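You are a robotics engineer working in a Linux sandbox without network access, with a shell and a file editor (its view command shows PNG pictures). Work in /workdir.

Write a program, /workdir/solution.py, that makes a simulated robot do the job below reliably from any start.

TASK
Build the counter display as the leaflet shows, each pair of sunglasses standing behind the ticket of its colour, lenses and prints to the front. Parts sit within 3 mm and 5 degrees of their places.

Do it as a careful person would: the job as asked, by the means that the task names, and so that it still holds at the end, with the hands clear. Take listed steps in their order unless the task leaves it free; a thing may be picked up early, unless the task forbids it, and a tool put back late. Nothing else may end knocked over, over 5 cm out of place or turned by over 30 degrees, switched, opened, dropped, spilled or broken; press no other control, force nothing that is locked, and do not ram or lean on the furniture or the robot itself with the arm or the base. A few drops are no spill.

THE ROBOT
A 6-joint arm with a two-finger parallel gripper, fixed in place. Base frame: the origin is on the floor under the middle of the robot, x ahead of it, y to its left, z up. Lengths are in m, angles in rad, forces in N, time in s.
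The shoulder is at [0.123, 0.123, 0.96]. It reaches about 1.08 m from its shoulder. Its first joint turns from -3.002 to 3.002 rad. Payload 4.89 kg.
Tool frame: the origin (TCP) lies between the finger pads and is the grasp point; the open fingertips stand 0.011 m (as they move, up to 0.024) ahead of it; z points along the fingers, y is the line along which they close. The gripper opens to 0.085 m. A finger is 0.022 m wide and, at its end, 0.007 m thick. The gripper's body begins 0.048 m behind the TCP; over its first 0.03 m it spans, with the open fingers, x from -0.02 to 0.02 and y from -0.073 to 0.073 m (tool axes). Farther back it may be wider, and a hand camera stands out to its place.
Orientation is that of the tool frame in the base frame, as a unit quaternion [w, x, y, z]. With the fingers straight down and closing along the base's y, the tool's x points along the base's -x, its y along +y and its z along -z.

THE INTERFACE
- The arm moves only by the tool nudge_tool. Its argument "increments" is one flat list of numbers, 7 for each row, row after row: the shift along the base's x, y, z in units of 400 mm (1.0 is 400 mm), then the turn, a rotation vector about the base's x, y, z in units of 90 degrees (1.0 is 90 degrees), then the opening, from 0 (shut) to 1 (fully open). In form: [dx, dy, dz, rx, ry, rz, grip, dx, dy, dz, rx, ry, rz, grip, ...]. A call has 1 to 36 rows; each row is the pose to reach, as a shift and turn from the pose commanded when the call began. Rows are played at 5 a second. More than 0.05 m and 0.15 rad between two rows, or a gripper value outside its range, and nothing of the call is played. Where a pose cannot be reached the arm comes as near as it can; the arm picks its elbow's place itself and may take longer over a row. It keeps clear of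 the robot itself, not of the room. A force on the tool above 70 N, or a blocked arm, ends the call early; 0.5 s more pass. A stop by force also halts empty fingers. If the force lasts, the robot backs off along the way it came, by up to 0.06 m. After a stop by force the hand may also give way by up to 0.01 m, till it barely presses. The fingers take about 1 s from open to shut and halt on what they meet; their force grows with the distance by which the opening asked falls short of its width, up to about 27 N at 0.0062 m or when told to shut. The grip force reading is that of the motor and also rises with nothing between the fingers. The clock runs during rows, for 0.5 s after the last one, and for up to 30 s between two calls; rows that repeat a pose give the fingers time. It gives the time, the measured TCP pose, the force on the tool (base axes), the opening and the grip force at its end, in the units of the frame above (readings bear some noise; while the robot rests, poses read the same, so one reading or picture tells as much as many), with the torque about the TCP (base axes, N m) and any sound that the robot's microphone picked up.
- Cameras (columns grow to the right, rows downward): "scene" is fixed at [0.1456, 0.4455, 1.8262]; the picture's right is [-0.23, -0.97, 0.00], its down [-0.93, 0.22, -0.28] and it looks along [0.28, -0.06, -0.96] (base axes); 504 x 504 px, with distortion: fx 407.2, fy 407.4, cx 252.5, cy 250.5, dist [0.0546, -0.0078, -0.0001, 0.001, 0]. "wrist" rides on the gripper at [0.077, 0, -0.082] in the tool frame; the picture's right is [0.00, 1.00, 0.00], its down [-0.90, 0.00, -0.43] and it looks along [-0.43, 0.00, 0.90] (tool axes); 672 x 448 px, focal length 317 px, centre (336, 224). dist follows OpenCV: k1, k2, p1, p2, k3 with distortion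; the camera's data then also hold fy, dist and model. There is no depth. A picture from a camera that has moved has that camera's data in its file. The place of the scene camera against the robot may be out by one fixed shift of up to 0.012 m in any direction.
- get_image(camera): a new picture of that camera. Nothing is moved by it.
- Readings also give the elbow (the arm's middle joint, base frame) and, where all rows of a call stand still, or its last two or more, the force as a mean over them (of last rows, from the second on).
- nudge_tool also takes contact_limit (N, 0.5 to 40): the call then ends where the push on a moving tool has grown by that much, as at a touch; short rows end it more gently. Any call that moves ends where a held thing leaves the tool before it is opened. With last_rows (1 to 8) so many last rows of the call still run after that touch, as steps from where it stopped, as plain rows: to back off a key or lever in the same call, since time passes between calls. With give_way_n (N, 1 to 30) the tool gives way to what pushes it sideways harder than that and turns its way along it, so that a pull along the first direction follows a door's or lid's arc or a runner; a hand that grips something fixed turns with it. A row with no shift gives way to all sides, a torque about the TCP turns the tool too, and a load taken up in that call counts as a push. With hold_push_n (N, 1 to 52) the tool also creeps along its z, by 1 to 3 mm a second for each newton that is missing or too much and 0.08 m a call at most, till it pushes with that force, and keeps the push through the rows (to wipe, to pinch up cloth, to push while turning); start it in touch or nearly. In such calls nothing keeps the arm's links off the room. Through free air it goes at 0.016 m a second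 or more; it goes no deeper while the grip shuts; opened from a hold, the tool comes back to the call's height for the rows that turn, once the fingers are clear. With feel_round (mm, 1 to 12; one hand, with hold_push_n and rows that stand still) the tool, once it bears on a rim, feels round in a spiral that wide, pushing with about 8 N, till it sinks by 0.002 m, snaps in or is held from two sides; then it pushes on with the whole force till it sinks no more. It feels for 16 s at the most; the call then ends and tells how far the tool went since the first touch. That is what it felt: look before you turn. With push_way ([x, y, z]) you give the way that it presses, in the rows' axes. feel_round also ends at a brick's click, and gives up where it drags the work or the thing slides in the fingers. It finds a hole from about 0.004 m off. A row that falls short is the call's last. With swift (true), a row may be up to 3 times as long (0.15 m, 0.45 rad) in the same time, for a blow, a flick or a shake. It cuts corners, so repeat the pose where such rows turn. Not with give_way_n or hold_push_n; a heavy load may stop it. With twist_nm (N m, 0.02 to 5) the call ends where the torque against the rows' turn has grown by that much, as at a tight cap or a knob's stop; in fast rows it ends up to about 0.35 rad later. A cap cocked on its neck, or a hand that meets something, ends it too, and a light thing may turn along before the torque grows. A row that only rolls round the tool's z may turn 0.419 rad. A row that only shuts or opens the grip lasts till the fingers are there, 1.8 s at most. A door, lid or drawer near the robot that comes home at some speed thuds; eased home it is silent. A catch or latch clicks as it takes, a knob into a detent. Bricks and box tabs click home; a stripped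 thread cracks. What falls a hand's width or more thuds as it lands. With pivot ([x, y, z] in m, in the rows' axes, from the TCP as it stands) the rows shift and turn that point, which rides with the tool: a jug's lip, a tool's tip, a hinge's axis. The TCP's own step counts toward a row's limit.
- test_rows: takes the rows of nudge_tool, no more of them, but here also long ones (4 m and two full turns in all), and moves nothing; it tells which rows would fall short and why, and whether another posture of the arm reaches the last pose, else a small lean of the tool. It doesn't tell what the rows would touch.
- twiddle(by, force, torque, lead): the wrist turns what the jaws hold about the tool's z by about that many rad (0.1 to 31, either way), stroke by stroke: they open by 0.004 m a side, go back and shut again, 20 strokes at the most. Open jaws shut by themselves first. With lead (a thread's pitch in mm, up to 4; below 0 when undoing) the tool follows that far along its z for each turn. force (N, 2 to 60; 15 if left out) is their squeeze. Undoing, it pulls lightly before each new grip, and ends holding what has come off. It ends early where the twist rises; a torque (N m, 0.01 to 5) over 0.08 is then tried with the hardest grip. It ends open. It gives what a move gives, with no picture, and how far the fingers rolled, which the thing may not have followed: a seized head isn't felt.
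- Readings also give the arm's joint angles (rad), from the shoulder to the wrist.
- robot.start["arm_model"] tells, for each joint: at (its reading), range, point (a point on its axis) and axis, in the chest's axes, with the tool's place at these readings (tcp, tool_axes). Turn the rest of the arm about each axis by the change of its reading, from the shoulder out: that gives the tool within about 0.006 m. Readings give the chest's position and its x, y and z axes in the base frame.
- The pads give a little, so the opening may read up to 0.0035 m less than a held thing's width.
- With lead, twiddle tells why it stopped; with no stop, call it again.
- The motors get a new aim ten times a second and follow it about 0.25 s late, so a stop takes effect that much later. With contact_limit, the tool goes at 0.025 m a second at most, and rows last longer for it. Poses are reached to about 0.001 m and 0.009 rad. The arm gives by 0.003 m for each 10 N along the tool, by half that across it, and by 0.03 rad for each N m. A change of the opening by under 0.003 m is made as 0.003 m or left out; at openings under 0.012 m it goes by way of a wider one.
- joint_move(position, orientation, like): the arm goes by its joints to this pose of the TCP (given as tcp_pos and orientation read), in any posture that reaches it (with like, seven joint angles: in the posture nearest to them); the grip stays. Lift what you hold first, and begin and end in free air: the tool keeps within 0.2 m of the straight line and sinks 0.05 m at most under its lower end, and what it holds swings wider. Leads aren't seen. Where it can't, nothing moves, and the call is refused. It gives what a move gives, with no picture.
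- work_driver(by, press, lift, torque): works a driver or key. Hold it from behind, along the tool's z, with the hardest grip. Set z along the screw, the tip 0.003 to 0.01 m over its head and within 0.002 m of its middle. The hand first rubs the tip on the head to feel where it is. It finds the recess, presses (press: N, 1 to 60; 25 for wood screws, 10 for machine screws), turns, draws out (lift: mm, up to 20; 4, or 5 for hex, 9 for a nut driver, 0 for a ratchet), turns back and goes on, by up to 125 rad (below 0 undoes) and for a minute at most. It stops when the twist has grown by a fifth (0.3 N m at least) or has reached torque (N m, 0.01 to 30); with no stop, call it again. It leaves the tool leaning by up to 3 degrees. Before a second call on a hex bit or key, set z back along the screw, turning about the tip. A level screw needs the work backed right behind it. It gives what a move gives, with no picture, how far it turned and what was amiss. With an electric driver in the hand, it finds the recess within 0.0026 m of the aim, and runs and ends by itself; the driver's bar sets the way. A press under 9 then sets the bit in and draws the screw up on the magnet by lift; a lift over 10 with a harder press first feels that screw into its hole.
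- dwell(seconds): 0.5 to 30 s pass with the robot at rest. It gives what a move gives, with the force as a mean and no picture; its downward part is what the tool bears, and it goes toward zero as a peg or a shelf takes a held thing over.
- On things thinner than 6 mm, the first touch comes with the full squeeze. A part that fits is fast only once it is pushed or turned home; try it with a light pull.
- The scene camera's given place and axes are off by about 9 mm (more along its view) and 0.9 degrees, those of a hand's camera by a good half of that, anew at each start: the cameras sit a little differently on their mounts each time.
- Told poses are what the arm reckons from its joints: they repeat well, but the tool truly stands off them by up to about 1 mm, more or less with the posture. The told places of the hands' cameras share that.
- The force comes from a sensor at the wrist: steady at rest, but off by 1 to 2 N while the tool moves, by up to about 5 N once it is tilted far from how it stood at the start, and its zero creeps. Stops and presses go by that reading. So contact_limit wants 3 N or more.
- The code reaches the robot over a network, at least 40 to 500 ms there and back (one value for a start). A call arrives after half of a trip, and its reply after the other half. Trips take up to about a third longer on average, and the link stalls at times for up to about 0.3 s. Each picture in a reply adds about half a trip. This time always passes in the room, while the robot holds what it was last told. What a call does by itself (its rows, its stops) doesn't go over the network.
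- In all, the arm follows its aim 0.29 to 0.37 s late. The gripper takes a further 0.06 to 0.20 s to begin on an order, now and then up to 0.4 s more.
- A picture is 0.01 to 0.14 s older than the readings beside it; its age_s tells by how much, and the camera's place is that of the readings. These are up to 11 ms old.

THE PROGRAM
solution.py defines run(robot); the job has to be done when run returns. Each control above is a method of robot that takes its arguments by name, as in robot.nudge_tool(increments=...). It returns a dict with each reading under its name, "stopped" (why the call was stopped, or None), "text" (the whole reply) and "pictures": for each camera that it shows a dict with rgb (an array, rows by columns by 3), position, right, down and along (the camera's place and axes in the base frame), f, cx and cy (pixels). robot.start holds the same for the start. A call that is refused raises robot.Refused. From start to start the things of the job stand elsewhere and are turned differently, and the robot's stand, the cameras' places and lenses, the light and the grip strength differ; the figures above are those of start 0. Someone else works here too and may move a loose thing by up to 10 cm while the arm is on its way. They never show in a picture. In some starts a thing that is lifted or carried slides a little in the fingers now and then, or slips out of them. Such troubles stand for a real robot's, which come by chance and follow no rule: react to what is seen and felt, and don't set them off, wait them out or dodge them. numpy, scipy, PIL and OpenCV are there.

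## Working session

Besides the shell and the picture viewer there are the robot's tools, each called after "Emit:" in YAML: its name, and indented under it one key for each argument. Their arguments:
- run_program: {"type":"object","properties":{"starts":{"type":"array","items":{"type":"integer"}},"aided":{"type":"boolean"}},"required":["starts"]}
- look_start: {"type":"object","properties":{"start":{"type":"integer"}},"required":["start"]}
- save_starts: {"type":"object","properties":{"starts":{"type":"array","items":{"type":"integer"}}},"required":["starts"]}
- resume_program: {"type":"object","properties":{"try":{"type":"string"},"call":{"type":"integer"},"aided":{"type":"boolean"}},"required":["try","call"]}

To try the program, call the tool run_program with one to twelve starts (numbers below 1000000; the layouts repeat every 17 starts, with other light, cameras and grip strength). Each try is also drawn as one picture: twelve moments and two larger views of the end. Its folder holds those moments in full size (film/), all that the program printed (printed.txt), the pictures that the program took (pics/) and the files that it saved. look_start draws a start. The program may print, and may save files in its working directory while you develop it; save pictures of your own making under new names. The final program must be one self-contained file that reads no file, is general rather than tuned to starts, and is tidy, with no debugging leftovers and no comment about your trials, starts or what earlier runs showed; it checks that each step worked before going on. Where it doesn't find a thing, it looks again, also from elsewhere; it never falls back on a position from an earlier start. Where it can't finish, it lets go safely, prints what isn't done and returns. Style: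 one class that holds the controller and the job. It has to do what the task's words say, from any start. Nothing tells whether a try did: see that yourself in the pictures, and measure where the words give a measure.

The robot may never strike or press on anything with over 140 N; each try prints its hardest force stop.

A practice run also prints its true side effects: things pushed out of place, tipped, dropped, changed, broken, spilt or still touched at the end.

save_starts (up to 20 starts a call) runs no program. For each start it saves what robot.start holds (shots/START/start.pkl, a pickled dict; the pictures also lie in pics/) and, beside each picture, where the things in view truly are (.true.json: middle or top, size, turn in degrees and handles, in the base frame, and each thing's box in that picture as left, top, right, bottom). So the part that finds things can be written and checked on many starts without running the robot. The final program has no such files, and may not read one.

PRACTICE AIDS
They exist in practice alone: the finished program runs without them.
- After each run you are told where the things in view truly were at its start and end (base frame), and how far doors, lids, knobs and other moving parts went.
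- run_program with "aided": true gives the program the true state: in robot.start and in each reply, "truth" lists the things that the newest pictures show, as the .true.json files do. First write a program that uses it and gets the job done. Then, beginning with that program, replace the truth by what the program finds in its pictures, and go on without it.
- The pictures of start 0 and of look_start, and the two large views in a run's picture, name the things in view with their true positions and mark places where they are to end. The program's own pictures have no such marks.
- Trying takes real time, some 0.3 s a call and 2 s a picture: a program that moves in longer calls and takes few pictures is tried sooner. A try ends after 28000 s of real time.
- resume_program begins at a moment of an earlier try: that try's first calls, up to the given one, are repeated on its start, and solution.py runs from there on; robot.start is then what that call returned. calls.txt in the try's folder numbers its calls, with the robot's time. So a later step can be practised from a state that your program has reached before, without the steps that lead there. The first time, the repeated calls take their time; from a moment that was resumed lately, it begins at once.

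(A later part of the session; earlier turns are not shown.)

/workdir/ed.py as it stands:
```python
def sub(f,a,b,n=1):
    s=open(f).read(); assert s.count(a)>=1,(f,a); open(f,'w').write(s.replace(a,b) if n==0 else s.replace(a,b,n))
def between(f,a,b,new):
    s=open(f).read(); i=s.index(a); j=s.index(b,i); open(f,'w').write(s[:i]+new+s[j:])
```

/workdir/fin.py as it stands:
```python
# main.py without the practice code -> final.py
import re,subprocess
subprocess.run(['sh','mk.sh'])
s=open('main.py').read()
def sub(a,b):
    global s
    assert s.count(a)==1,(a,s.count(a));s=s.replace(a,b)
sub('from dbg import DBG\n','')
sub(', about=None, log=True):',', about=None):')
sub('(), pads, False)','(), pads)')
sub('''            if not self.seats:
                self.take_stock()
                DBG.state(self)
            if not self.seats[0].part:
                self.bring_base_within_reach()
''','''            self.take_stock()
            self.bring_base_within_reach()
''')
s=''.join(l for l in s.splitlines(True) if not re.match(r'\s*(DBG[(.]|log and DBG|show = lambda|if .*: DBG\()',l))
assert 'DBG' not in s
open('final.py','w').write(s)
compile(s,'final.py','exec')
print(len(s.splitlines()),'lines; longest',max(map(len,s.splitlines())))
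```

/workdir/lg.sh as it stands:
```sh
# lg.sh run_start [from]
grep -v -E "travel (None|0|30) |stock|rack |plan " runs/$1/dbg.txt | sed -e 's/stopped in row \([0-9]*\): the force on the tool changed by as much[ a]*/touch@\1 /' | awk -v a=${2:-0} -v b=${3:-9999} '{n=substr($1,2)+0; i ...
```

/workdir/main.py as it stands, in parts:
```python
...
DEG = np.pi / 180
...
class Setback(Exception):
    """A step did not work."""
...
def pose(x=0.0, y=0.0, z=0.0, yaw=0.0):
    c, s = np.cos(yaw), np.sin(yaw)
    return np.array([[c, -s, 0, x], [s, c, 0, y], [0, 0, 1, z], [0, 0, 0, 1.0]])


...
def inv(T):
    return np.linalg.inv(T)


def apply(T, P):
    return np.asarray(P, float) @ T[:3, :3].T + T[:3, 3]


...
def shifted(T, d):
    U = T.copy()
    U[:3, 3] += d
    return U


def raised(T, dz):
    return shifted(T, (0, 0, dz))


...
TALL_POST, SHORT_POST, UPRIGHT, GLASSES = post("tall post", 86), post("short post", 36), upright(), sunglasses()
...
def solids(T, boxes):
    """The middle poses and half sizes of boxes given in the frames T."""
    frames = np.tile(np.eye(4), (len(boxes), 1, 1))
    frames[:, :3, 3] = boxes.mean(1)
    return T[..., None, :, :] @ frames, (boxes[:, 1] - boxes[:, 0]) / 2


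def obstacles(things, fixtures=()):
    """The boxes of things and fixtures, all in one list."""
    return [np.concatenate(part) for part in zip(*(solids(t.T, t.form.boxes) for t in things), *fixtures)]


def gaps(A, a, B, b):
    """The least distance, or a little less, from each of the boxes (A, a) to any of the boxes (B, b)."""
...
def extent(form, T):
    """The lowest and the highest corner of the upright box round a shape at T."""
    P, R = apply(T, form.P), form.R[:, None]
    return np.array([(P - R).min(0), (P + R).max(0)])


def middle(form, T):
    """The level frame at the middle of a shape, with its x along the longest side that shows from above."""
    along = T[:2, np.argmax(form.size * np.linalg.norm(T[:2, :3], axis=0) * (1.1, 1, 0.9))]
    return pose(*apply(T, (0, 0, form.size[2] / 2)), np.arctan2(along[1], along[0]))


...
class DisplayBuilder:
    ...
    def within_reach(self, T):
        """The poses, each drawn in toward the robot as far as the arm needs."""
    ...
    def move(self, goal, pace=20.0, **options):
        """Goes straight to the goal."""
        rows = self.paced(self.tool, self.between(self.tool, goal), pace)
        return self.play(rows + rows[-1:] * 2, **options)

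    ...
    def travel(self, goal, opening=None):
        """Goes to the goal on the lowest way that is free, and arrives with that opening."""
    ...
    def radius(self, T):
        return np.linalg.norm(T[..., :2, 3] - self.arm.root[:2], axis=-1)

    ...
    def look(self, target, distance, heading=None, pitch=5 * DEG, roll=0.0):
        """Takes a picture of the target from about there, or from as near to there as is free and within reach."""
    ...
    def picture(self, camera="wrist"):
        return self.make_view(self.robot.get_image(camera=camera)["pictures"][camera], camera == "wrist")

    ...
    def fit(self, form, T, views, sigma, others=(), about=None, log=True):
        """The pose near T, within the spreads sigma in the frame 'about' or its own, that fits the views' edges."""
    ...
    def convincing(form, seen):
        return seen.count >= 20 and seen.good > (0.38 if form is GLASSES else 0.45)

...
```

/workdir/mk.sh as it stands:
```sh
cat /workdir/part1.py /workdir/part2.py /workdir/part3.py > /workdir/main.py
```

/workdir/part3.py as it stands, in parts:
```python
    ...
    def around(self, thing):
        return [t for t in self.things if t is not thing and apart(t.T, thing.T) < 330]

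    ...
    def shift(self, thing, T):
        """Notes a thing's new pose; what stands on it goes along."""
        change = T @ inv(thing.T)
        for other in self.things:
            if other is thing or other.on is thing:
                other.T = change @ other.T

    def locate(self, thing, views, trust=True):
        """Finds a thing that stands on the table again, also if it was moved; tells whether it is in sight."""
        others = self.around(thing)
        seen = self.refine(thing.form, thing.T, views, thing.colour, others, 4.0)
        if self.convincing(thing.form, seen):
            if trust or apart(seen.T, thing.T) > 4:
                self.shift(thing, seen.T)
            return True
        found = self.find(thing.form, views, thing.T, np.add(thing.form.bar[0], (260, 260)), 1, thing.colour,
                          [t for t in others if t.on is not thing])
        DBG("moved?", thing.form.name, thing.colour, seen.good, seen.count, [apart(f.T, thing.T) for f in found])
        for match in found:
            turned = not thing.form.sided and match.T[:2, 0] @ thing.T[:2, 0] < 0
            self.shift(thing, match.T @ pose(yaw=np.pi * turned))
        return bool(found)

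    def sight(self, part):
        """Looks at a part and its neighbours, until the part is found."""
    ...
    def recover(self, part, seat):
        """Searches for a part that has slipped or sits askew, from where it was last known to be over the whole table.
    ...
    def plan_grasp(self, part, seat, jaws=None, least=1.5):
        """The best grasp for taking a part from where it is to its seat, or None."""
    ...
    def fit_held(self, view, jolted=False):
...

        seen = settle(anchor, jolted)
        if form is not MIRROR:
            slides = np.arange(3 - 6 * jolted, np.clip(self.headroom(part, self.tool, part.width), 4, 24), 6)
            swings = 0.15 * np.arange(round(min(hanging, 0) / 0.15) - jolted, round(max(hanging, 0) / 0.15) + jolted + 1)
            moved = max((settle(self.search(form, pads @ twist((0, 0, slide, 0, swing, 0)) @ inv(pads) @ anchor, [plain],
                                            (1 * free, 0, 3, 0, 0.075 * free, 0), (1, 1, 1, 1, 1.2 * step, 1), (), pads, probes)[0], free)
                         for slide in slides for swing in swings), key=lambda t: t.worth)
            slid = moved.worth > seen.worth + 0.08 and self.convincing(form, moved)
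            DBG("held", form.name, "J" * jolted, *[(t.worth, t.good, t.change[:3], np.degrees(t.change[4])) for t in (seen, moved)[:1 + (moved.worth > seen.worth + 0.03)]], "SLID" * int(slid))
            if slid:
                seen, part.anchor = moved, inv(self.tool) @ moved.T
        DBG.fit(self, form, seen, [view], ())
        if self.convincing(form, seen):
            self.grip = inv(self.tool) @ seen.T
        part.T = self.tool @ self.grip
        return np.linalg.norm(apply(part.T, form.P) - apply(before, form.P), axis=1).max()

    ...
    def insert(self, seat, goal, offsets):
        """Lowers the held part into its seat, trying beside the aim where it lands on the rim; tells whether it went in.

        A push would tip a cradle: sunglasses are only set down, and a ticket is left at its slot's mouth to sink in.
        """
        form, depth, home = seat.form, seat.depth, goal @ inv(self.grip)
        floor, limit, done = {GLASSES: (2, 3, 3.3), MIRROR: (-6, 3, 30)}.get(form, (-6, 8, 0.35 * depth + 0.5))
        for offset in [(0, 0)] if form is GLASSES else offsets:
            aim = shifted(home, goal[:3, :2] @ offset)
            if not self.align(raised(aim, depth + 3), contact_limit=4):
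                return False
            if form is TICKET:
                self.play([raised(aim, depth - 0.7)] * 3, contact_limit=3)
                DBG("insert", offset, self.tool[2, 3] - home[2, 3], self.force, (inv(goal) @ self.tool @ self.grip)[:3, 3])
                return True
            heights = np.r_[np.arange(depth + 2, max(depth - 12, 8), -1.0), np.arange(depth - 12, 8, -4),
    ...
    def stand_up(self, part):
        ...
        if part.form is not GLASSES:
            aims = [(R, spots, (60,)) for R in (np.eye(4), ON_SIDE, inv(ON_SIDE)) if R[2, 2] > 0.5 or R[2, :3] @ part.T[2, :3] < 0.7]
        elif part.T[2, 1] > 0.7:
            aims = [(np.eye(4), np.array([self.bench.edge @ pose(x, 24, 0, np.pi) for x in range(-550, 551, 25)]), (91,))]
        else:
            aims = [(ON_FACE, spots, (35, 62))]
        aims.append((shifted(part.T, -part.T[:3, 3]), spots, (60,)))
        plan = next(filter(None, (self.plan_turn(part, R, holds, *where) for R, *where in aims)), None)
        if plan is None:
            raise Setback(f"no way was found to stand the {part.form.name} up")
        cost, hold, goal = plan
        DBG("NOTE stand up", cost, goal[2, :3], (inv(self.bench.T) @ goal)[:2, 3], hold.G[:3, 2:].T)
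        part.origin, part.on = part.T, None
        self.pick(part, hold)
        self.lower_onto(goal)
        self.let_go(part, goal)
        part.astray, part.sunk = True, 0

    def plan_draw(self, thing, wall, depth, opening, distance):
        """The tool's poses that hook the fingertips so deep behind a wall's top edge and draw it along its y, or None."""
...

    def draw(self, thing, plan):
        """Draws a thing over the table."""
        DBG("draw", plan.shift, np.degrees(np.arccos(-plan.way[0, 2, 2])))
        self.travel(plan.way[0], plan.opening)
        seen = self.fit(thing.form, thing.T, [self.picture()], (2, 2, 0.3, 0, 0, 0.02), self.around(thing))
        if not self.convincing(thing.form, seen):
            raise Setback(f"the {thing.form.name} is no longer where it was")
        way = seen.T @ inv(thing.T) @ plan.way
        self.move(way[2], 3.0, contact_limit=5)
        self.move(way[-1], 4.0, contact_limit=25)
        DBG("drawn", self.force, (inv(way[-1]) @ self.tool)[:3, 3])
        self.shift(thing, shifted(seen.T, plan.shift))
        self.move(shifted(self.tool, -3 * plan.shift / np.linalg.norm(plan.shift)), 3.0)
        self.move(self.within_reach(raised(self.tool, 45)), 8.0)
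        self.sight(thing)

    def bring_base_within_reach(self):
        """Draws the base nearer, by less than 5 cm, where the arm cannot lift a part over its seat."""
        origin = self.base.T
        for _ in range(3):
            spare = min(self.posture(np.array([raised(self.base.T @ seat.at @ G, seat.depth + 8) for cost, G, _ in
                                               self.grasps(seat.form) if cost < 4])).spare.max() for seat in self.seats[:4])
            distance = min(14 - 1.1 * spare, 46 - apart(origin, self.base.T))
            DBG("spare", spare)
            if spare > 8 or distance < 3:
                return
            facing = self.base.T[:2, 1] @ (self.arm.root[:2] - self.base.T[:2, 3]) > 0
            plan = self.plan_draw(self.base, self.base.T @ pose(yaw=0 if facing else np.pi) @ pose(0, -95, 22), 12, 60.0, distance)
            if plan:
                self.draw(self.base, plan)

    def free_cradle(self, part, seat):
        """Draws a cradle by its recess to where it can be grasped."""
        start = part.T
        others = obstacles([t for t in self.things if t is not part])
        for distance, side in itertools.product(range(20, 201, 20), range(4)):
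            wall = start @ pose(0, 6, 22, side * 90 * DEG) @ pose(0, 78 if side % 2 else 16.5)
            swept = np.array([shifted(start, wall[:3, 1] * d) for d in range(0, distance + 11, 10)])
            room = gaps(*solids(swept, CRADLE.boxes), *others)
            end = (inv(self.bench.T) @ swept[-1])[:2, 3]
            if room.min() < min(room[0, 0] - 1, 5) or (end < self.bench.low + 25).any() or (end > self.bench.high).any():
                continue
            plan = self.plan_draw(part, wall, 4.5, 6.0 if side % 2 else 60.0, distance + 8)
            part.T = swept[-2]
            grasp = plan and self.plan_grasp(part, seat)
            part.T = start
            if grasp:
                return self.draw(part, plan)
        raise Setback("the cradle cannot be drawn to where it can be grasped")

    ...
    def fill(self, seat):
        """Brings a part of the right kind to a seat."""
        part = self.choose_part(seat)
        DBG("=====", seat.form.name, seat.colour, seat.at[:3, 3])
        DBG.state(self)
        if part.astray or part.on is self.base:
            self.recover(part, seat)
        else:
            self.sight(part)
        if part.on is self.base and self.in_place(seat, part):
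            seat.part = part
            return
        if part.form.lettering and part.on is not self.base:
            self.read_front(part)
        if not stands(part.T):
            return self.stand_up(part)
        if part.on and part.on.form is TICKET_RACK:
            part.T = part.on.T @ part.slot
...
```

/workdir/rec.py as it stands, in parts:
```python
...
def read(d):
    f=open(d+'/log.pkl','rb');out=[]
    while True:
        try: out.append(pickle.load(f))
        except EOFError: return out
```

```bash
cd /workdir; python3 - <<'EOF'
from ed import *
f='part3.py'
sub(f,'''            self.shift(thing, match.T @ pose(yaw=np.pi * turned))
''','''            self.shift(thing, match.T @ pose(yaw=np.pi * turned))
            thing.astray = thing.form is GLASSES
''')
sub(f,'''        """Finds a thing that stands on the table again, also if it was moved; tells whether it is in sight."""
''','''        """Finds a thing that stands on the table again, also if it was moved; tells whether it is in sight.

        Sunglasses that were moved may have toppled, and need a closer look.
        """
''')
sub(f,'''        if part.astray or part.on is self.base:
            self.recover(part, seat)
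        else:
            self.sight(part)
''','''        if not part.astray and part.on is not self.base:
            self.sight(part)
        if part.astray or part.on is self.base:
            self.recover(part, seat)
''')
sub(f,'''            slid = moved.worth > seen.worth + 0.08 and self.convincing(form, moved)
''','''            lead = 0.025 if form is GLASSES or moved.good > seen.good + 0.15 else 0.08
            slid = moved.worth > seen.worth + lead and self.convincing(form, moved)
''')
sub(f,'''sunglasses are only set down, and a ticket is left at its slot's mouth to sink in.
''','''sunglasses are only set down, and a ticket is left at its slot's mouth to sink in.
        Sunglasses rock back a little onto their temples, so they are aimed a little forward.
''')
sub(f,"for offset in [(0, 0)] if form is GLASSES else offsets:","for offset in [(0, -0.8)] if form is GLASSES else offsets:")
sub(f,'''        if plan is None:
            raise Setback(f"no way was found to stand the {part.form.name} up")
''','''        if plan is None:
            return self.rake(part)
''')
between(f,'''    def draw(self, thing, plan):''','''    def bring_base_within_reach''','''    def draw(self, thing, plan):
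        """Draws a thing over the table."""
        DBG("draw", plan.shift, np.degrees(np.arccos(-plan.way[0, 2, 2])))
        self.travel(plan.way[0], plan.opening)
        seen = self.fit(thing.form, thing.T, [self.picture()], (2, 2, 0.3, 0, 0, 0.02), self.around(thing), middle(thing.form, thing.T))
        if not self.convincing(thing.form, seen):
            raise Setback(f"the {thing.form.name} is no longer where it was")
        way = seen.T @ inv(thing.T) @ plan.way
        self.move(way[2], 3.0, contact_limit=5)
        self.move(way[-1], 4.0, contact_limit=25)
        DBG("drawn", self.force, (inv(way[-1]) @ self.tool)[:3, 3])
        self.shift(thing, shifted(seen.T, plan.shift))
        self.move(shifted(self.tool, -3 * plan.shift / np.linalg.norm(plan.shift)), 3.0)
        self.move(self.within_reach(raised(self.tool, 45)), 8.0)

    def room_after(self, part, way):
        """The room that a part has once it is drawn that far over the table; none where it cannot get there."""
        swept = np.array([shifted(part.T, s * way) for s in np.linspace(0, 1, 20)])
        room = gaps(*solids(swept, part.form.boxes), *obstacles([t for t in self.things if t is not part], self.fixtures[2:])).min(-1)
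        end = (inv(self.bench.T) @ middle(part.form, swept[-1]))[:2, 3]
        free = room.min() > min(room[0] - 1, 5) and (end > self.bench.low + 25).all() and (end < self.bench.high).all()
        return room[-1] if free else -np.inf

    def rake(self, part):
        """Draws a fallen part to where it lies nearer and has more room."""
        def trouble(way):
            return (max(self.radius(shifted(frame, way)) - 820, 0) / 10 + max(50 - self.room_after(part, way), 0) / 5
                    + np.linalg.norm(way) / 100)

        frame = middle(part.form, part.T)
        sides = [frame @ pose(yaw=k * np.pi / 2) for k in range(4)]
        for side, distance in sorted(itertools.product(sides, range(30, 151, 20)), key=lambda o: trouble(o[0][:3, 1] * o[1]))[:8]:
            low, high = extent(part.form, inv(side) @ part.T)
            plan = self.plan_draw(part, side @ pose(0, low[1], high[2]), min(high[2] - low[2] - 0.5, 0.75 * (high[2] - low[2]) + 1),
                                  np.clip(0.5 * (high[0] - low[0]) - 8, 2, 70), distance)
            if plan and np.isfinite(trouble(plan.shift)):
                part.astray = True
                return self.draw(part, plan)
        raise Setback(f"no way was found to stand the {part.form.name} up")

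''')
sub(f,'''                self.draw(self.base, plan)
''','''                self.draw(self.base, plan)
                self.sight(self.base)
''')
between(f,'''        start = part.T
        others = obstacles([t for t in self.things if t is not part])
''','''        raise Setback("the cradle cannot be drawn''','''        start = part.T
        for distance, side in itertools.product(range(20, 201, 20), range(4)):
            wall = start @ pose(0, 6, 22, side * 90 * DEG) @ pose(0, 78 if side % 2 else 16.5)
            if np.isinf(self.room_after(part, wall[:3, 1] * (distance + 10))):
                continue
            plan = self.plan_draw(part, wall, 4.5, 6.0 if side % 2 else 60.0, distance + 8)
            part.T = shifted(start, wall[:3, 1] * distance)
            grasp = plan and self.plan_grasp(part, seat)
            part.T = start
            if grasp:
                self.draw(part, plan)
                return self.sight(part)
''')
EOF
sh mk.sh; ls runs/036_start72/state*; echo "dict(state='036_start72/state503',seats=[17])" > resume.txt
```

```text
runs/036_start72/state.pkl
runs/036_start72/state115.pkl
runs/036_start72/state142.pkl
runs/036_start72/state167.pkl
runs/036_start72/state189.pkl
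runs/036_start72/state236.pkl
runs/036_start72/state258.pkl
runs/036_start72/state283.pkl
runs/036_start72/state306.pkl
runs/036_start72/state329.pkl
runs/036_start72/state35.pkl
runs/036_start72/state354.pkl
runs/036_start72/state382.pkl
runs/036_start72/state410.pkl
runs/036_start72/state43.pkl
runs/036_start72/state439.pkl
runs/036_start72/state467.pkl
runs/036_start72/state473.pkl
runs/036_start72/state499.pkl
runs/036_start72/state503.pkl
runs/036_start72/state507.pkl
runs/036_start72/state511.pkl
runs/036_start72/state515.pkl
runs/036_start72/state523.pkl
runs/036_start72/state530.pkl
runs/036_start72/state537.pkl
runs/036_start72/state544.pkl
runs/036_start72/state567.pkl
runs/036_start72/state592.pkl
runs/036_start72/state66.pkl
runs/036_start72/state91.pkl
```

Emit:
resume_program:
  try: "036_start72"
  call: 503
  aided: true

```text
start 72: the program ran to its end; ended at 1346 s after 81 calls; force stops 0; side effects: none; picture: runs/037_start72/film.png
truly, at the start (base frame, m): display base middle [0.668, 0.539, 0.751], turned -47.0 degrees; short post middle [0.665, 0.276, 0.763], turned -137.0 degrees; display cradle middle [0.26, 0.683, 0.751], turned 141.0 degrees; blue ticket middle [0.508, 0.39, 0.757], turned -38.0 degrees; blue sunglasses middle [0.835, 0.301, 0.764], turned -45.0 degrees; short post middle [0.898, 0.465, 0.763], turned -3.0 degrees; display cradle middle [0.358, 0.555, 0.751], turned 60.0 degrees; yellow ticket middle [0.461, 0.428, 0.757], turned -38.0 degrees; yellow sunglasses middle [0.868, 0.343, 0.764], turned -47.0 degrees; tall post middle [0.926, 0.152, 0.794], turned -30.0 degrees; display cradle middle [0.392, 0.712, 0.751], turned -44.0 degrees; pink ticket middle [0.414, 0.465, 0.757], turned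 -38.0 degrees; pink sunglasses middle [0.633, 0.232, 0.764], turned -42.0 degrees; tall post middle [0.951, 0.195, 0.794], turned -30.0 degrees; display cradle middle [0.472, 0.815, 0.751], turned 30.0 degrees; green ticket middle [0.555, 0.353, 0.757], turned -38.0 degrees
truly, at the end (base frame, m): display base middle [0.646, 0.518, 0.751], turned -47.0 degrees; display cradle middle [0.544, 0.538, 0.793], turned -47.0 degrees; blue ticket middle [0.53, 0.525, 0.809], turned -47.0 degrees; blue sunglasses middle [0.548, 0.544, 0.822], turned -49.0 degrees; display cradle middle [0.66, 0.414, 0.793], turned -47.0 degrees; yellow ticket middle [0.646, 0.401, 0.809], turned -47.0 degrees; yellow sunglasses middle [0.663, 0.417, 0.822], turned -48.0 degrees; tall post middle [0.6, 0.592, 0.794], turned -47.0 degrees; display cradle middle [0.712, 0.463, 0.843], turned -47.0 degrees; pink ticket middle [0.582, 0.574, 0.859], turned -47.0 degrees; pink sunglasses middle [0.633, 0.232, 0.764], turned -42.0 degrees; tall post middle [0.716, 0.467, 0.794], turned 43.0 degrees; display cradle middle [0.596, 0.588, 0.843], turned -47.0 degrees; green ticket middle [0.697, 0.449, 0.859], turned -47.0 degrees; green sunglasses middle [0.775, 0.227, 0.764], turned -79.0 degrees; grooved upright middle [0.649, 0.624, 0.829], turned -47.0 degrees
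```

```bash
cd /workdir; sh lg.sh 037_start72 | grep -v -E "held|align" | cut -c1-150
```

```text
#1 ===== sunglasses yellow [85.0 -56.0 58.0]
#3 moved? sunglasses yellow 0.00 0 ()
#5 moved? sunglasses yellow 0.00 0 ()
#7 moved? sunglasses yellow 0.00 0 ()
#9 moved? sunglasses yellow 0.00 0 ()
#9 SETBACK the sunglasses was not found
#9 ===== sunglasses yellow [85.0 -56.0 58.0]
#16 NOTE recover (0.48 0.44 1999 None [73.9 55.9 -9.75] [-0.00 1.00 0.00]) (0.40 0.40 1935 None [55.4 42.7 -7.47] [0.00 -0.50 -0.90])
#22 NOTE recover (0.49 0.43 2000 None [-0.05 0.14 -0.03] [-0.00 1.00 0.00]) (0.40 0.35 1310 None [-2.53 0.29 -4.19] [0.10 -1.00 0.00]) (0.38 0.34 1313
#22 draw [-121.0 -88.7 0.00] 30.0
#28 drawn [0.10 -0.30 -1.30] [0.34 -0.11 0.57]
#30 ===== sunglasses yellow [85.0 -56.0 58.0]
#37 NOTE recover (0.50 0.45 2007 None [18.2 19.4 -9.54] [-0.00 1.00 0.00])
#37 NOTE stand up 13.6 [-0.00 0.00 1.00] [399.2 -274.7] [[0.00 -1.00 -0.00] [0.00 20.4 33.5]]
#37 grasp 2.46 [0.00 20.4 33.5] 90.0 24.0
#39 pregrasp 0.54 554 [0.47 0.05 -0.28] [-0.00 0.30 0.00]
#42 gripped 6.40 6.00 [0.20 0.80 -0.50] [0.17 -0.31 0.11]
#43 anchor 0.42 414 [-0.02 0.01 -0.09] -0.06
#45 travel 120 0 1.74 [19.7 26.9]
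#49   move touch@19 [0.73 0.31 6.57] gap 6.40 F [1.10 -1.10 -0.70] ()
#49 rested [1.10 -1.10 -0.70] [-0.24 -0.61 0.49]
#52 ===== sunglasses yellow [85.0 -56.0 58.0]
#59 NOTE recover (0.74 0.56 2096 None [-0.51 1.09 -0.01] [0.00 0.00 1.00]) (0.74 0.56 2096 None [-0.52 1.09 -0.00] [0.00 0.00 1.00]) (0.73 0.56 2096 N
#59 grasp 13.5 [-29.0 -2.21 52.5] 16.0 43.6
#61 pregrasp 0.86 631 [-0.55 0.28 0.43] [0.00 0.00 0.15]
#64 gripped 22.0 21.6 [0.80 1.40 -0.30] [-0.39 -0.04 0.12]
#65 anchor 0.56 509 [0.21 0.29 0.02] -0.04
#72 base 1.00 13 [-0.64 1.21 -0.18] 0.01
#72 carrier cradle 0.95 244 [-0.29 2.33 0.33] [-0.10 -0.32 -0.37]
#75 insert (0 -0.80) 1.45 [0.30 -0.20 -1.70] [0.26 -0.10 1.54]
#81 base 0.80 164 [-1.53 0.29 -0.41] 0.01
#81 placed cradle 905 (0.84 0.67 [1.23 1.40 -0.76] [0.32 -0.08 -0.57]) (0.84 0.67 [1.23 1.40 -0.76] [0.32 -0.08 -0.57])
#81 placed sunglasses 1189 (0.68 0.48 [1.60 0.35 -0.65] [0.43 0.09 -1.54]) (0.70 0.47 [1.72 0.51 -0.88] [0.70 0.19 -1.46])
```

```bash
cd /workdir; echo "dict(drop=lambda p,rng: None if p.form is MIRROR else rng.choice(['travel',None],p=[.3,.7]))" > resume.txt
```

```text
(no output)
```

Emit:
run_program:
  starts: [78,79,80]
  aided: true

```text
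start 78: the program ran to its end; ended at 3062 s after 1171 calls; force stops 0; side effects: none; picture: runs/038_start78/film.png
truly, at the start (base frame, m): display base middle [0.543, 0.598, 0.751], turned -39.0 degrees; short post middle [0.818, 0.159, 0.763], turned -46.0 degrees; display cradle middle [0.109, 0.665, 0.751], turned -51.0 degrees; blue ticket middle [0.327, 0.468, 0.757], turned -46.0 degrees; blue sunglasses middle [0.72, 0.357, 0.764], turned -36.0 degrees; short post middle [0.88, 0.328, 0.763], turned 59.0 degrees; display cradle middle [0.201, 0.724, 0.751], turned -50.0 degrees; yellow ticket middle [0.285, 0.511, 0.757], turned -46.0 degrees; yellow sunglasses middle [0.808, 0.476, 0.764], turned -68.0 degrees; tall post middle [0.716, 0.184, 0.794], turned -43.0 degrees; display cradle middle [0.319, 0.786, 0.751], turned -64.0 degrees; pink ticket middle [0.243, 0.554, 0.757], turned -46.0 degrees; pink sunglasses middle [0.539, 0.254, 0.764], turned 124.0 degrees; tall post middle [0.751, 0.22, 0.794], turned -43.0 degrees; display cradle middle [0.385, 0.886, 0.751], turned 134.0 degrees; green ticket middle [0.369, 0.425, 0.757], turned -46.0 degrees
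truly, at the end (base frame, m): display base middle [0.543, 0.598, 0.751], turned -39.0 degrees; short post middle [0.441, 0.608, 0.769], turned -39.0 degrees; display cradle middle [0.569, 0.496, 0.793], turned -39.0 degrees; blue ticket middle [0.503, 0.398, 0.758], turned -38.0 degrees; blue sunglasses middle [0.71, 0.342, 0.764], turned -62.0 degrees; display cradle middle [0.393, 0.551, 0.751], turned -45.0 degrees; yellow ticket middle [0.556, 0.481, 0.809], turned -39.0 degrees; yellow sunglasses middle [0.741, 0.377, 0.753], turned 112.0 degrees; display cradle middle [0.615, 0.552, 0.843], turned -39.0 degrees; pink ticket middle [0.47, 0.645, 0.862], turned -39.0 degrees; pink sunglasses middle [0.487, 0.663, 0.872], turned -41.0 degrees; display cradle middle [0.483, 0.66, 0.843], turned -39.0 degrees; green ticket middle [0.602, 0.537, 0.859], turned -39.0 degrees; green sunglasses middle [0.624, 0.35, 0.753], turned 138.0 degrees; grooved upright middle [0.531, 0.703, 0.829], turned 141.0 degrees; grooved upright middle [0.648, 0.608, 0.829], turned 141.0 degrees
Not done: step 5, cradle: the cradle is lost.
Not done: step 7, blue ticket: the ticket is lost.
Not done: step 8, blue sunglasses: it was not reached.
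Not done: step 8, yellow sunglasses: the arm was stopped on its way.
Not done: step 8, green sunglasses: the arm was stopped on its way.

start 79: the program ran to its end; ended at 1711 s after 779 calls; force stops 0; side effects: show blue pair on the floor; picture: runs/038_start79/film.png
truly, at the start (base frame, m): display base middle [0.532, 0.659, 0.751], turned 140.0 degrees; short post middle [0.841, 0.193, 0.763], turned -2.0 degrees; display cradle middle [0.223, 0.644, 0.751], turned -58.0 degrees; blue ticket middle [0.39, 0.454, 0.757], turned -47.0 degrees; blue sunglasses middle [0.738, 0.391, 0.764], turned -48.0 degrees; short post middle [0.883, 0.527, 0.763], turned 107.0 degrees; display cradle middle [0.238, 0.761, 0.751], turned -45.0 degrees; yellow ticket middle [0.349, 0.498, 0.757], turned -47.0 degrees; yellow sunglasses middle [0.766, 0.468, 0.764], turned 120.0 degrees; tall post middle [0.765, 0.236, 0.794], turned -43.0 degrees; display cradle middle [0.299, 0.823, 0.751], turned -45.0 degrees; pink ticket middle [0.308, 0.542, 0.757], turned -47.0 degrees; pink sunglasses middle [0.58, 0.319, 0.764], turned 127.0 degrees; tall post middle [0.8, 0.273, 0.794], turned -43.0 degrees; display cradle middle [0.389, 0.918, 0.751], turned 117.0 degrees; green ticket middle [0.431, 0.41, 0.757], turned -47.0 degrees
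truly, at the end (base frame, m): display base middle [0.532, 0.659, 0.751], turned 140.0 degrees; display cradle middle [0.508, 0.761, 0.793], turned 140.0 degrees; blue ticket middle [0.65, 0.666, 0.809], turned 140.0 degrees; blue sunglasses middle [0.259, 0.59, 0.013], turned 148.0 degrees; display cradle middle [0.59, 0.596, 0.843], turned 140.0 degrees; yellow sunglasses middle [0.505, 0.757, 0.822], turned 140.0 degrees; tall post middle [0.586, 0.592, 0.794], turned -40.0 degrees; display cradle middle [0.637, 0.651, 0.793], turned 140.0 degrees; pink ticket middle [0.602, 0.612, 0.859], turned 141.0 degrees; pink sunglasses middle [0.587, 0.592, 0.872], turned 138.0 degrees; display cradle middle [0.504, 0.843, 0.751], turned 140.0 degrees; green sunglasses middle [0.675, 0.364, 0.764], turned -36.0 degrees; grooved upright middle [0.542, 0.554, 0.829], turned 140.0 degrees; grooved upright middle [0.427, 0.651, 0.829], turned -40.0 degrees; acrylic mirror middle [0.484, 0.602, 0.831], turned 140.0 degrees; header sign middle [0.485, 0.603, 0.92], turned 140.0 degrees
Not done: step 6, cradle: the cradle cannot be drawn to where it can be grasped.
Not done: step 7, green ticket: it was not reached.
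Not done: step 8, blue sunglasses: the sunglasses is lost.
Not done: step 8, green sunglasses: it was not reached.

start 80: the program ran to its end; ended at 1831 s after 895 calls; force stops 0; side effects: none; picture: runs/038_start80/film.png
truly, at the start (base frame, m): display base middle [0.437, 0.607, 0.751], turned -47.0 degrees; short post middle [0.763, 0.182, 0.763], turned -108.0 degrees; display cradle middle [0.051, 0.692, 0.751], turned -52.0 degrees; blue ticket middle [0.278, 0.445, 0.757], turned -43.0 degrees; blue sunglasses middle [0.596, 0.369, 0.764], turned -22.0 degrees; short post middle [0.444, 0.393, 0.763], turned -118.0 degrees; display cradle middle [0.129, 0.742, 0.751], turned -49.0 degrees; yellow ticket middle [0.234, 0.486, 0.757], turned -43.0 degrees; yellow sunglasses middle [0.703, 0.435, 0.764], turned -23.0 degrees; tall post middle [0.665, 0.219, 0.794], turned -46.0 degrees; display cradle middle [0.193, 0.787, 0.751], turned -45.0 degrees; pink ticket middle [0.19, 0.527, 0.757], turned -43.0 degrees; pink sunglasses middle [0.399, 0.307, 0.764], turned 93.0 degrees; tall post middle [0.7, 0.254, 0.794], turned -46.0 degrees; display cradle middle [0.275, 0.844, 0.751], turned 115.0 degrees; green ticket middle [0.322, 0.405, 0.757], turned -43.0 degrees
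truly, at the end (base frame, m): display base middle [0.437, 0.607, 0.751], turned -47.0 degrees; display cradle middle [0.386, 0.677, 0.843], turned -47.0 degrees; blue ticket middle [0.319, 0.614, 0.809], turned -47.0 degrees; blue sunglasses middle [0.338, 0.63, 0.822], turned -48.0 degrees; display cradle middle [0.45, 0.503, 0.793], turned -47.0 degrees; yellow ticket middle [0.435, 0.49, 0.809], turned -47.0 degrees; yellow sunglasses middle [0.592, 0.447, 0.766], turned -39.0 degrees; tall post middle [0.39, 0.68, 0.794], turned -47.0 degrees; display cradle middle [0.502, 0.553, 0.843], turned -47.0 degrees; pink sunglasses middle [0.391, 0.679, 0.872], turned -47.0 degrees; tall post middle [0.506, 0.556, 0.794], turned 43.0 degrees; display cradle middle [0.333, 0.628, 0.793], turned -47.0 degrees; green ticket middle [0.487, 0.539, 0.859], turned -47.0 degrees; green sunglasses middle [0.506, 0.555, 0.872], turned -47.0 degrees; grooved upright middle [0.44, 0.712, 0.829], turned 133.0 degrees; grooved upright middle [0.542, 0.603, 0.829], turned 133.0 degrees
Not done: step 7, pink ticket: the ticket is lost.
Not done: step 8, yellow sunglasses: no free way was found.
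```

```bash
cd /workdir; python3 sm.py 038_start78 | cut -c1-330 | head -70
```

```text
== 038_start78 Not done: step 5, cradle: the cradle is lost. | Not done: step 7, blue ticket: the ticket is lost. | Not done: step 8, blue sunglasses: it was not reached. | Not done
  #35 upright ins  | #44 SETBACK the upright left the fingers
  #44 upright ins 1 | #51 NOTE recover (0.77 0.69 793 post rack [2.70 1.62 6.43] [0.00 -0.00 1.00]) (0.76 0.61 794 post rack [2.74 1
  #152 tall post ins  | #161 SETBACK the tall post left the fingers
  #161 tall post ins 0 | #168 NOTE recover (0.90 0.68 663 post rack [1.05 -0.40 5.95] [-0.00 0.00 1.00]) (0.91 0.60 658 post rack [1.01
  #261 cradle ins  | #265 SETBACK the cradle is no longer where it was
  #265 cradle ins 0 | #267 moved? cradle None 0.15 670 (87.9)
  #287 cradle ins 0 | #297 slid x-0.1 z14.6 r0 g0.93
  #339 cradle ins  | #351 NOTE staged travel | #351 SETBACK the cradle left the fingers
  #390 cradle ins 0 | #397 NOTE recover (0.79 0.72 2014 None [-68.1 14.4 0.43] [0.00 0.00 1.00]) (0.79 0.72 2014 None [-68.1 14.4 0. | #403 NOTE recover (0.74 0.69 2425 None [-0.31 0.10 0.03] [-0.00 -0.00 1.00]) (0.74 0.69 2425 None [-0.30 0.11 
  #423 ticket blue ins  | #437 NOTE staged travel | #437 SETBACK the ticket left the fingers
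  #437 ticket blue ins  | #444 NOTE recover (0.90 0.63 648 None [38.4 -6.11 -67.5] [-0.00 1.00 -0.00]) (0.91 0.58 666 None [38.4 -6.14 - | #450 NOTE recover (0.99 0.64 615 None [-0.09 0.00 0.38] [-0.00 1.00 -0.00]) (0.99 0.59 615 None [-0.08 -0.06 0 | #454 NOTE stand up 10.9 [-1.00 0.00 0.00] [94.3 -193.7] [[0.67 -0.74 0
  #468 ticket blue ins  | #475 NOTE recover | #481 NOTE recover (0.96 0.64 430 None [90.1 -122.8 -51.0] [-1.00 -0.00 0.00]) (0.98 0.61 429 None [90.3 -122.9 | #487 NOTE recover (0.82 0.58 658 None [71.8 -59.8 5.91] [-1.00 -0.00 0.00]) (0.87 0.55 647 None [72.0 -59.7 6. | #493 NOTE recover (0.77 0.58 414 None [-58.7 -223.8 5.
  #517 ticket yellow ins  | #531 NOTE staged travel | #531 SETBACK the ticket left the fingers
  #531 ticket yellow ins 7 | #538 NOTE recover (0.84 0.52 550 None [-13.8 2.42 -0.14] [0.00 0.00 1.00]) (0.66 0.42 683 None [-11.1 2.41 0.0
  #562 ticket pink ins 7 | #589 placed ticket 284 (0.69 0.45 [-0.20 0.23 0.43] [-0.31 -0.01 -0.23]) (0.89 0.56 [-1.77 0.28 3.56] [0.01 11.4 -0.15]) | #589 SETBACK the ticket does not sit right
  #589 ticket pink ins  | #596 NOTE recover (0.58 0.49 378 base [0.20 -0.35 -0.05] [0.00 -0.00 1.00]) (0.83 0.45 438 None [0.10 -0.41 3.
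  #596 ticket green ins  | #610 NOTE staged travel | #610 SETBACK the ticket left the fingers
  #610 ticket green ins  | #617 NOTE recover (0.92 0.66 624 None [-7.95 -1.15 -9.89] [-0.00 1.00 0.00]) (0.90 0.61 636 None [-8.00 -1.04  | #619 NOTE stand up 10.5 [-1.00 0.00 0.00] [45.8 -173.2] [[0.56 0.83 0. | #626 SETBACK the fingers did not get hold of the ticket
  #640 ticket green ins  | #648 NOTE recover (0.90 0.65 621 None [-1.15 0.85 -10.0] [0.00 1.00 -0.00]) (0.85 0.60 636 None [-1.11 0.84 -1 | #650 NOTE stand up 50.0 [-1.00 0.00 0.00] [45.8 -173.2] [[0.56 0.83 0.
  #688 ticket green ins 6 | #695 NOTE recover (0.85 0.60 549 None [-1.18 -1.28 0.67] [-0.00 -0.00 1.00]) (0.86 0.55 585 None [-1.19 -1.31  | #730 NOTE final cradle None [-85.0 -62.0] | #730 NOTE final ticket pink [-85.0 -9.50]
  #730 cradle ins  | #737 NOTE recover (0.46 0.42 1955 None [-13.7 -16.0 -3.68] [0.00 -1.00 -0.00]) (0.49 0.37 109 None [69.8 77.9  | #743 NOTE recover | #749 NOTE recover (0.58 0.50 580 None [95.7 135.0 124.1] [0.00 1.00 -0.30]) (0.47 0.40 164 None [242.5 -16.5 2 | #755 NOTE recover (0.46 0.56 2004 None [-96.0 2.00 -87
  #797 ticket pink ins  | #804 NOTE recover (0.60 0.48 378 base [1.52 -0.60 0.19] [0.00 0.00 1.00]) (0.87 0.44 497 None [0.18 0.19 3.81]
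  #804 sunglasses yellow ins  | #816 NOTE staged travel | #816 SETBACK the sunglasses left the fingers
  #816 sunglasses yellow ins  | #823 NOTE recover (0.55 0.49 891 None [90.0 -125.3 -68.3] [0.00 1.00 0.00]) (0.46 0.42 963 None [87.5 -126.3 - | #829 NOTE recover (0.53 0.46 1234 None [-0.42 -0.35 0.55] [0.00 1.00 0.00]) (0.38 0.27 1270 None [3.11 -5.56 1 | #829 NOTE stand up 36.3 [-0.00 0.00 1.00] [102.1 -300.3] [[0.00 -1.00  |
  #864 sunglasses yellow ins  | #871 NOTE recover (0.58 0.46 1179 None [-3.04 5.50 -9.96] [0.00 1.00 0.00]) (0.58 0.41 1215 None [-3.75 5.39 - | #871 NOTE stand up 35.9 [-0.00 0.00 1.00] [102.1 -300.3] [[0.00 -1.00  | #879 slid x0.9 z4.7 r-5 g0.47 | #881 SETBACK the arm was stopped on its way | #883 slid x0.7 z-0.1 r-13 g0.40
  #886 sunglasses yellow ins  | #893 NOTE recover (0.52 0.45 1154 None [-1.46 3.90 -9.94] [0.00 1.00 0.00]) (0.56 0.41 1199 None [-1.32 4.08 - | #893 NOTE stand up 31.2 [-0.00 0.00 1.00] [102.1 -300.3] [[0.00 -1.00  | #901 slid x0.0 z3.1 r-4 g0.43 | #903 SETBACK the arm was stopped on its way
  #999 sunglasses green ins  | #1010 SETBACK the sunglasses left the fingers
  #1010 sunglasses green ins  | #1017 NOTE recover (0.64 0.47 1751 None [-35.9 26.5 -9.71] [-0.00 1.00 -0.00]) (0.63 0.42 1764 None [-36.3 26. | #1017 NOTE stand up 14.1 [-0.00 0.00 1.00] [201.5 -311.4] [[-0.28 -0.9 | #1027 SETBACK the arm was stopped on its way
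  #1137 sunglasses green ins  | #1144 NOTE recover (0.63 0.47 1762 None [-1.12 -0.78 -9.52] [-0.00 1.00 -0.00]) (0.63 0.41 1767 None [-1.19 -0 | #1144 NOTE stand up 12.8 [-0.00 0.00 1.00] [201.5 -311.4] [[-0.28 -0.9 | #1153 SETBACK the arm was stopped on its way | #1164 NOTE final ticket pink [-85.0 -9.50]
  #1164 ticket pink ins  | #1171 NOTE recover (0.54 0.49 378 base [0.35 -0.53 0.16] [-0.00 -0.00 1.00]) (0.68 0.40 525 base [-0.73 1.72 3
  truth n=15 bad=5 blue ticket [ 10. -99. -51.] yaw1 tilt90; blue sunglasses [206. -38. -58.] yaw-23 tilt0; display cradle [ -2. -69. -42.] yaw-6 tilt0
```

```bash
cd /workdir; cat > ch.py <<'EOF'
# ch.py run name : when things whose name contains 'name' changed place (base frame)
import sys,rec,numpy as np
from main import pose,apply,inv,DEG
np.set_printoptions(suppress=True,precision=0)
L=rec.read('runs/'+sys.argv[1]);B=None;last={};a0=int(sys.argv[3]) if len(sys.argv)>3 else 0;a1=int(sys.argv[4]) if len(sys.argv)>4 else 9999;seen=[]
for n,(a,k,r) in enumerate(L):
    tr=r.get('truth') or [];tr=tr['things'] if isinstance(tr,dict) else tr
    for t in tr:
        if 'display base' in t['name']: B=pose(t['centre'][0]*1000,t['centre'][1]*1000,740,t['yaw']*DEG);by=t['yaw']
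    for t in tr:
        if any(x in t['name'] for x in sys.argv[2].split(',')):
            p=apply(inv(B),np.array(t['centre'])*1000)
            if not any(nm==t['name'] and np.linalg.norm(p-q)<2.5 and abs(ti-t.get('tilt',0))<3 for nm,q,ti in seen):
                seen.append((t['name'],p,t.get('tilt',0)))
                if a0<=n<=a1: print(n,t['name'],p,'yaw %.0f'%((t['yaw']-by+180)%360-180),'tilt',t.get('tilt',0))
EOF
python3 ch.py 038_start78 "cradle,blue ticket" 420 730; sh lg.sh 038_start78 437 517 | grep -v -E "held|align" | cut -c1-200
```

```text
434 blue ticket [ -86. -238.   53.] yaw -6 tilt 1
436 blue ticket [ -52. -142.    1.] yaw -35 tilt 90
461 blue ticket [ -53. -143.   31.] yaw -35 tilt 90
463 blue ticket [  95. -181.   52.] yaw -74 tilt 90
465 blue ticket [  95. -181.   18.] yaw -73 tilt 90
#437 NOTE staged travel
#437 SETBACK the ticket left the fingers
#437 ===== ticket blue [-85.0 -81.5 57.0]
#444 base 0.47 415 [0.44 0.25 -0.10] -0.06
#444 NOTE recover (0.90 0.63 648 None [38.4 -6.11 -67.5] [-0.00 1.00 -0.00]) (0.91 0.58 666 None [38.4 -6.14 -67.2] [-0.00 1.00 -0.00])
#450 base 0.54 427 [0.54 -0.01 0.10] -0.10
#450 NOTE recover (0.99 0.64 615 None [-0.09 0.00 0.38] [-0.00 1.00 -0.00]) (0.99 0.59 615 None [-0.08 -0.06 0.38] [-0.00 1.00 -0.00])
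#452 lettering ticket blue 5.95 15.0 False
#454 lettering ticket blue 2.69 13.0 False
#454 NOTE stand up 10.9 [-1.00 0.00 0.00] [94.3 -193.7] [[0.67 -0.74 0.00] [-16.1 25.3 12.0]]
#454 grasp 5.12 [-16.1 25.3 12.0] 90.0 42.0
#456 pregrasp 0.97 174 [1.24 -0.25 0.00] [0.00 -0.02 0.00]
#459 gripped 24.1 24.0 [-1.90 1.70 2.10] [0.01 0.19 -0.49]
#460 anchor 0.94 141 [0.85 -0.02 -0.03] 0.06
#465   move touch@20 [-0.55 -0.09 5.10] gap 24.1 F [0.60 -0.10 -1.60] ()
#465 rested [0.60 -0.10 -1.60] [0.90 0.37 -0.41]
#468 ===== ticket blue [-85.0 -81.5 57.0]
#475 NOTE recover
#481 base 0.52 439 [0.61 0.32 -0.03] -0.01
#481 NOTE recover (0.96 0.64 430 None [90.1 -122.8 -51.0] [-1.00 -0.00 0.00]) (0.98 0.61 429 None [90.3 -122.9 -50.8] [-1.00 -0.00 0.00]) (0.45 0.50 504 None [103.7 -132.
#487 NOTE recover (0.82 0.58 658 None [71.8 -59.8 5.91] [-1.00 -0.00 0.00]) (0.87 0.55 647 None [72.0 -59.7 6.83] [-1.00 -0.00 0.00]) (0.55 0.38 682 None [75.8 -54.7 0.76
#493 NOTE recover (0.77 0.58 414 None [-58.7 -223.8 5.91] [-1.00 -0.00 -0.00]) (0.79 0.53 414 None [-58.8 -224.5 5.47] [-1.00 0.00 0.00]) (0.81 0.53 414 None [-58.8 -224.
#499 NOTE recover
#505 NOTE recover
#511 NOTE recover
#517 NOTE recover (0.51 0.25 224 None [-108.0 -56.9 -10.5] [-0.00 1.00 -0.00])
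#517 SETBACK the ticket was not found again
#517 SETBACK the ticket is lost
#517 SETBACK the ticket is lost
#517 SETBACK the ticket is lost
#517 SETBACK the ticket is lost
#517 SETBACK the ticket is lost
#517 ===== ticket yellow [85.0 -81.5 57.0]
```

```bash
cd /workdir; python3 ch.py 038_start78 "cradle" 335 425; sh lg.sh 038_start78 351 425 | grep -v -E "held|align" | cut -c1-260 | head -40
```

```text
348 display cradle [-293.    5.   40.] yaw -26 tilt 0
350 display cradle [-282.    6.   11.] yaw -12 tilt 0
371 display cradle [-283.    4.   41.] yaw -12 tilt 0
373 display cradle [-247.   -3.   23.] yaw -20 tilt 8
387 display cradle [-246.   -3.   36.] yaw -20 tilt 9
389 display cradle [-246.   -3.   56.] yaw -20 tilt 9
390 display cradle [-85. -81.  47.] yaw 3 tilt 41
390 display cradle [-256.  -41.   14.] yaw -101 tilt 4
391 display cradle [-255.  -41.   11.] yaw -102 tilt 0
410 display cradle [-255.  -43.   41.] yaw -102 tilt 0
412 display cradle [ 84. -45. 140.] yaw -1 tilt 1
414 display cradle [ 85. -46. 121.] yaw 0 tilt 1
416 display cradle [ 84.  10. 121.] yaw 0 tilt 1
417 display cradle [ 83.  10. 116.] yaw 0 tilt 1
418 display cradle [ 84.  10. 103.] yaw 0 tilt 0
#351 NOTE staged travel
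#351 SETBACK the cradle left the fingers
#351 ===== cradle None [85.0 10.0 92.0]
#358 NOTE recover (0.86 0.70 2306 None [-37.1 40.8 0.44] [-0.00 -0.00 1.00]) (0.86 0.70 2306 None [-37.1 40.8 0.44] [-0.00 -0.00 1.00]) (0.86 0.65 2307 None [-37.2 40.8 0
#364 NOTE recover (0.80 0.70 2433 None [-0.30 0.12 0.10] [0.00 -0.00 1.00]) (0.80 0.70 2433 None [-0.30 0.12 0.10] [0.00 -0.00 1.00]) (0.81 0.65 2433 None [-0.32 0.12 0.1
#364 grasp 12.9 [41.8 0.00 24.8] 8.00 73.0
#366 pregrasp 0.96 529 [0.60 0.22 -0.51] [0.00 -0.00 0.06]
#369 gripped 50.8 51.0 [-0.70 0.90 -0.70] [0.02 -0.32 0.06]
#370 anchor 0.92 475 [0.01 0.10 0.10] 0.08
#373 SETBACK the cradle left the fingers
#373 ===== cradle None [85.0 10.0 92.0]
#380 NOTE recover (0.82 0.66 2235 None [22.2 -28.7 12.1] [0.10 0.00 1.00]) (0.83 0.66 2235 None [22.2 -28.7 12.1] [0.10 0.00 1.00]) (0.83 0.66 2235 None [22.2 -28.7 12.1]
#380 grasp 16.1 [40.0 0.00 24.9] 0.00 73.0
#382 pregrasp 0.95 504 [0.32 0.11 -0.21] [-0.00 -0.00 -0.01]
#385 gripped 51.2 51.0 [-0.20 0.40 -1.40] [0.01 0.01 -0.30]
#386 anchor 0.91 474 [0.27 -0.16 0.06] 0.03
#389 travel 250 240 -6.11 [0.40 8.47]
#390 SETBACK the cradle left the fingers
#390 ===== cradle None [85.0 10.0 92.0]
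#397 NOTE recover (0.79 0.72 2014 None [-68.1 14.4 0.43] [0.00 0.00 1.00]) (0.79 0.72 2014 None [-68.1 14.4 0.43] [0.00 0.00 1.00]) (0.79 0.67 2014 None [-68.0 14.4 0.47]
#403 NOTE recover (0.74 0.69 2425 None [-0.31 0.10 0.03] [-0.00 -0.00 1.00]) (0.74 0.69 2425 None [-0.30 0.11 0.03] [-0.00 -0.00 1.00]) (0.78 0.64 2429 None [-0.35 0.15 0
#403 grasp 12.5 [41.8 -0.00 28.8] 8.00 73.0
#405 pregrasp 0.90 738 [-0.41 0.05 -0.29] [0.00 0.00 -0.03]
#408 gripped 50.8 51.0 [-0.30 -0.30 -0.60] [-0.84 0.02 0.40]
#409 anchor 0.89 567 [-0.15 -0.07 0.13] -0.20
#415 base 0.92 120 [-0.45 -0.64 0.06] 0.27
#415 carrier tall post 0.68 44 [-0.85 1.73 0.12] [0.32 -0.02 0.02]
#418   move touch@18 [0.59 -0.33 6.03] gap 50.8 F [-0.30 0.10 0.10] ()
#418 insert (0 0) 0.03 [-0.30 0.10 0.10] [0.46 0.19 0.33]
#421 travel 70 0 1.53 [12.5 50.9]
#423 base 0.78 234 [0.35 0.53 -0.03] -0.14
#423 placed cradle 1584 (0.89 0.68 [-0.09 0.87 0.43] [-0.03 -0.09 -0.01]) (0.89 0.68 [-0.09 0.87 0.43] [-0.03 -0.09 -0.01])
#423 ===== ticket blue [-85.0 -81.5 57.0]
```

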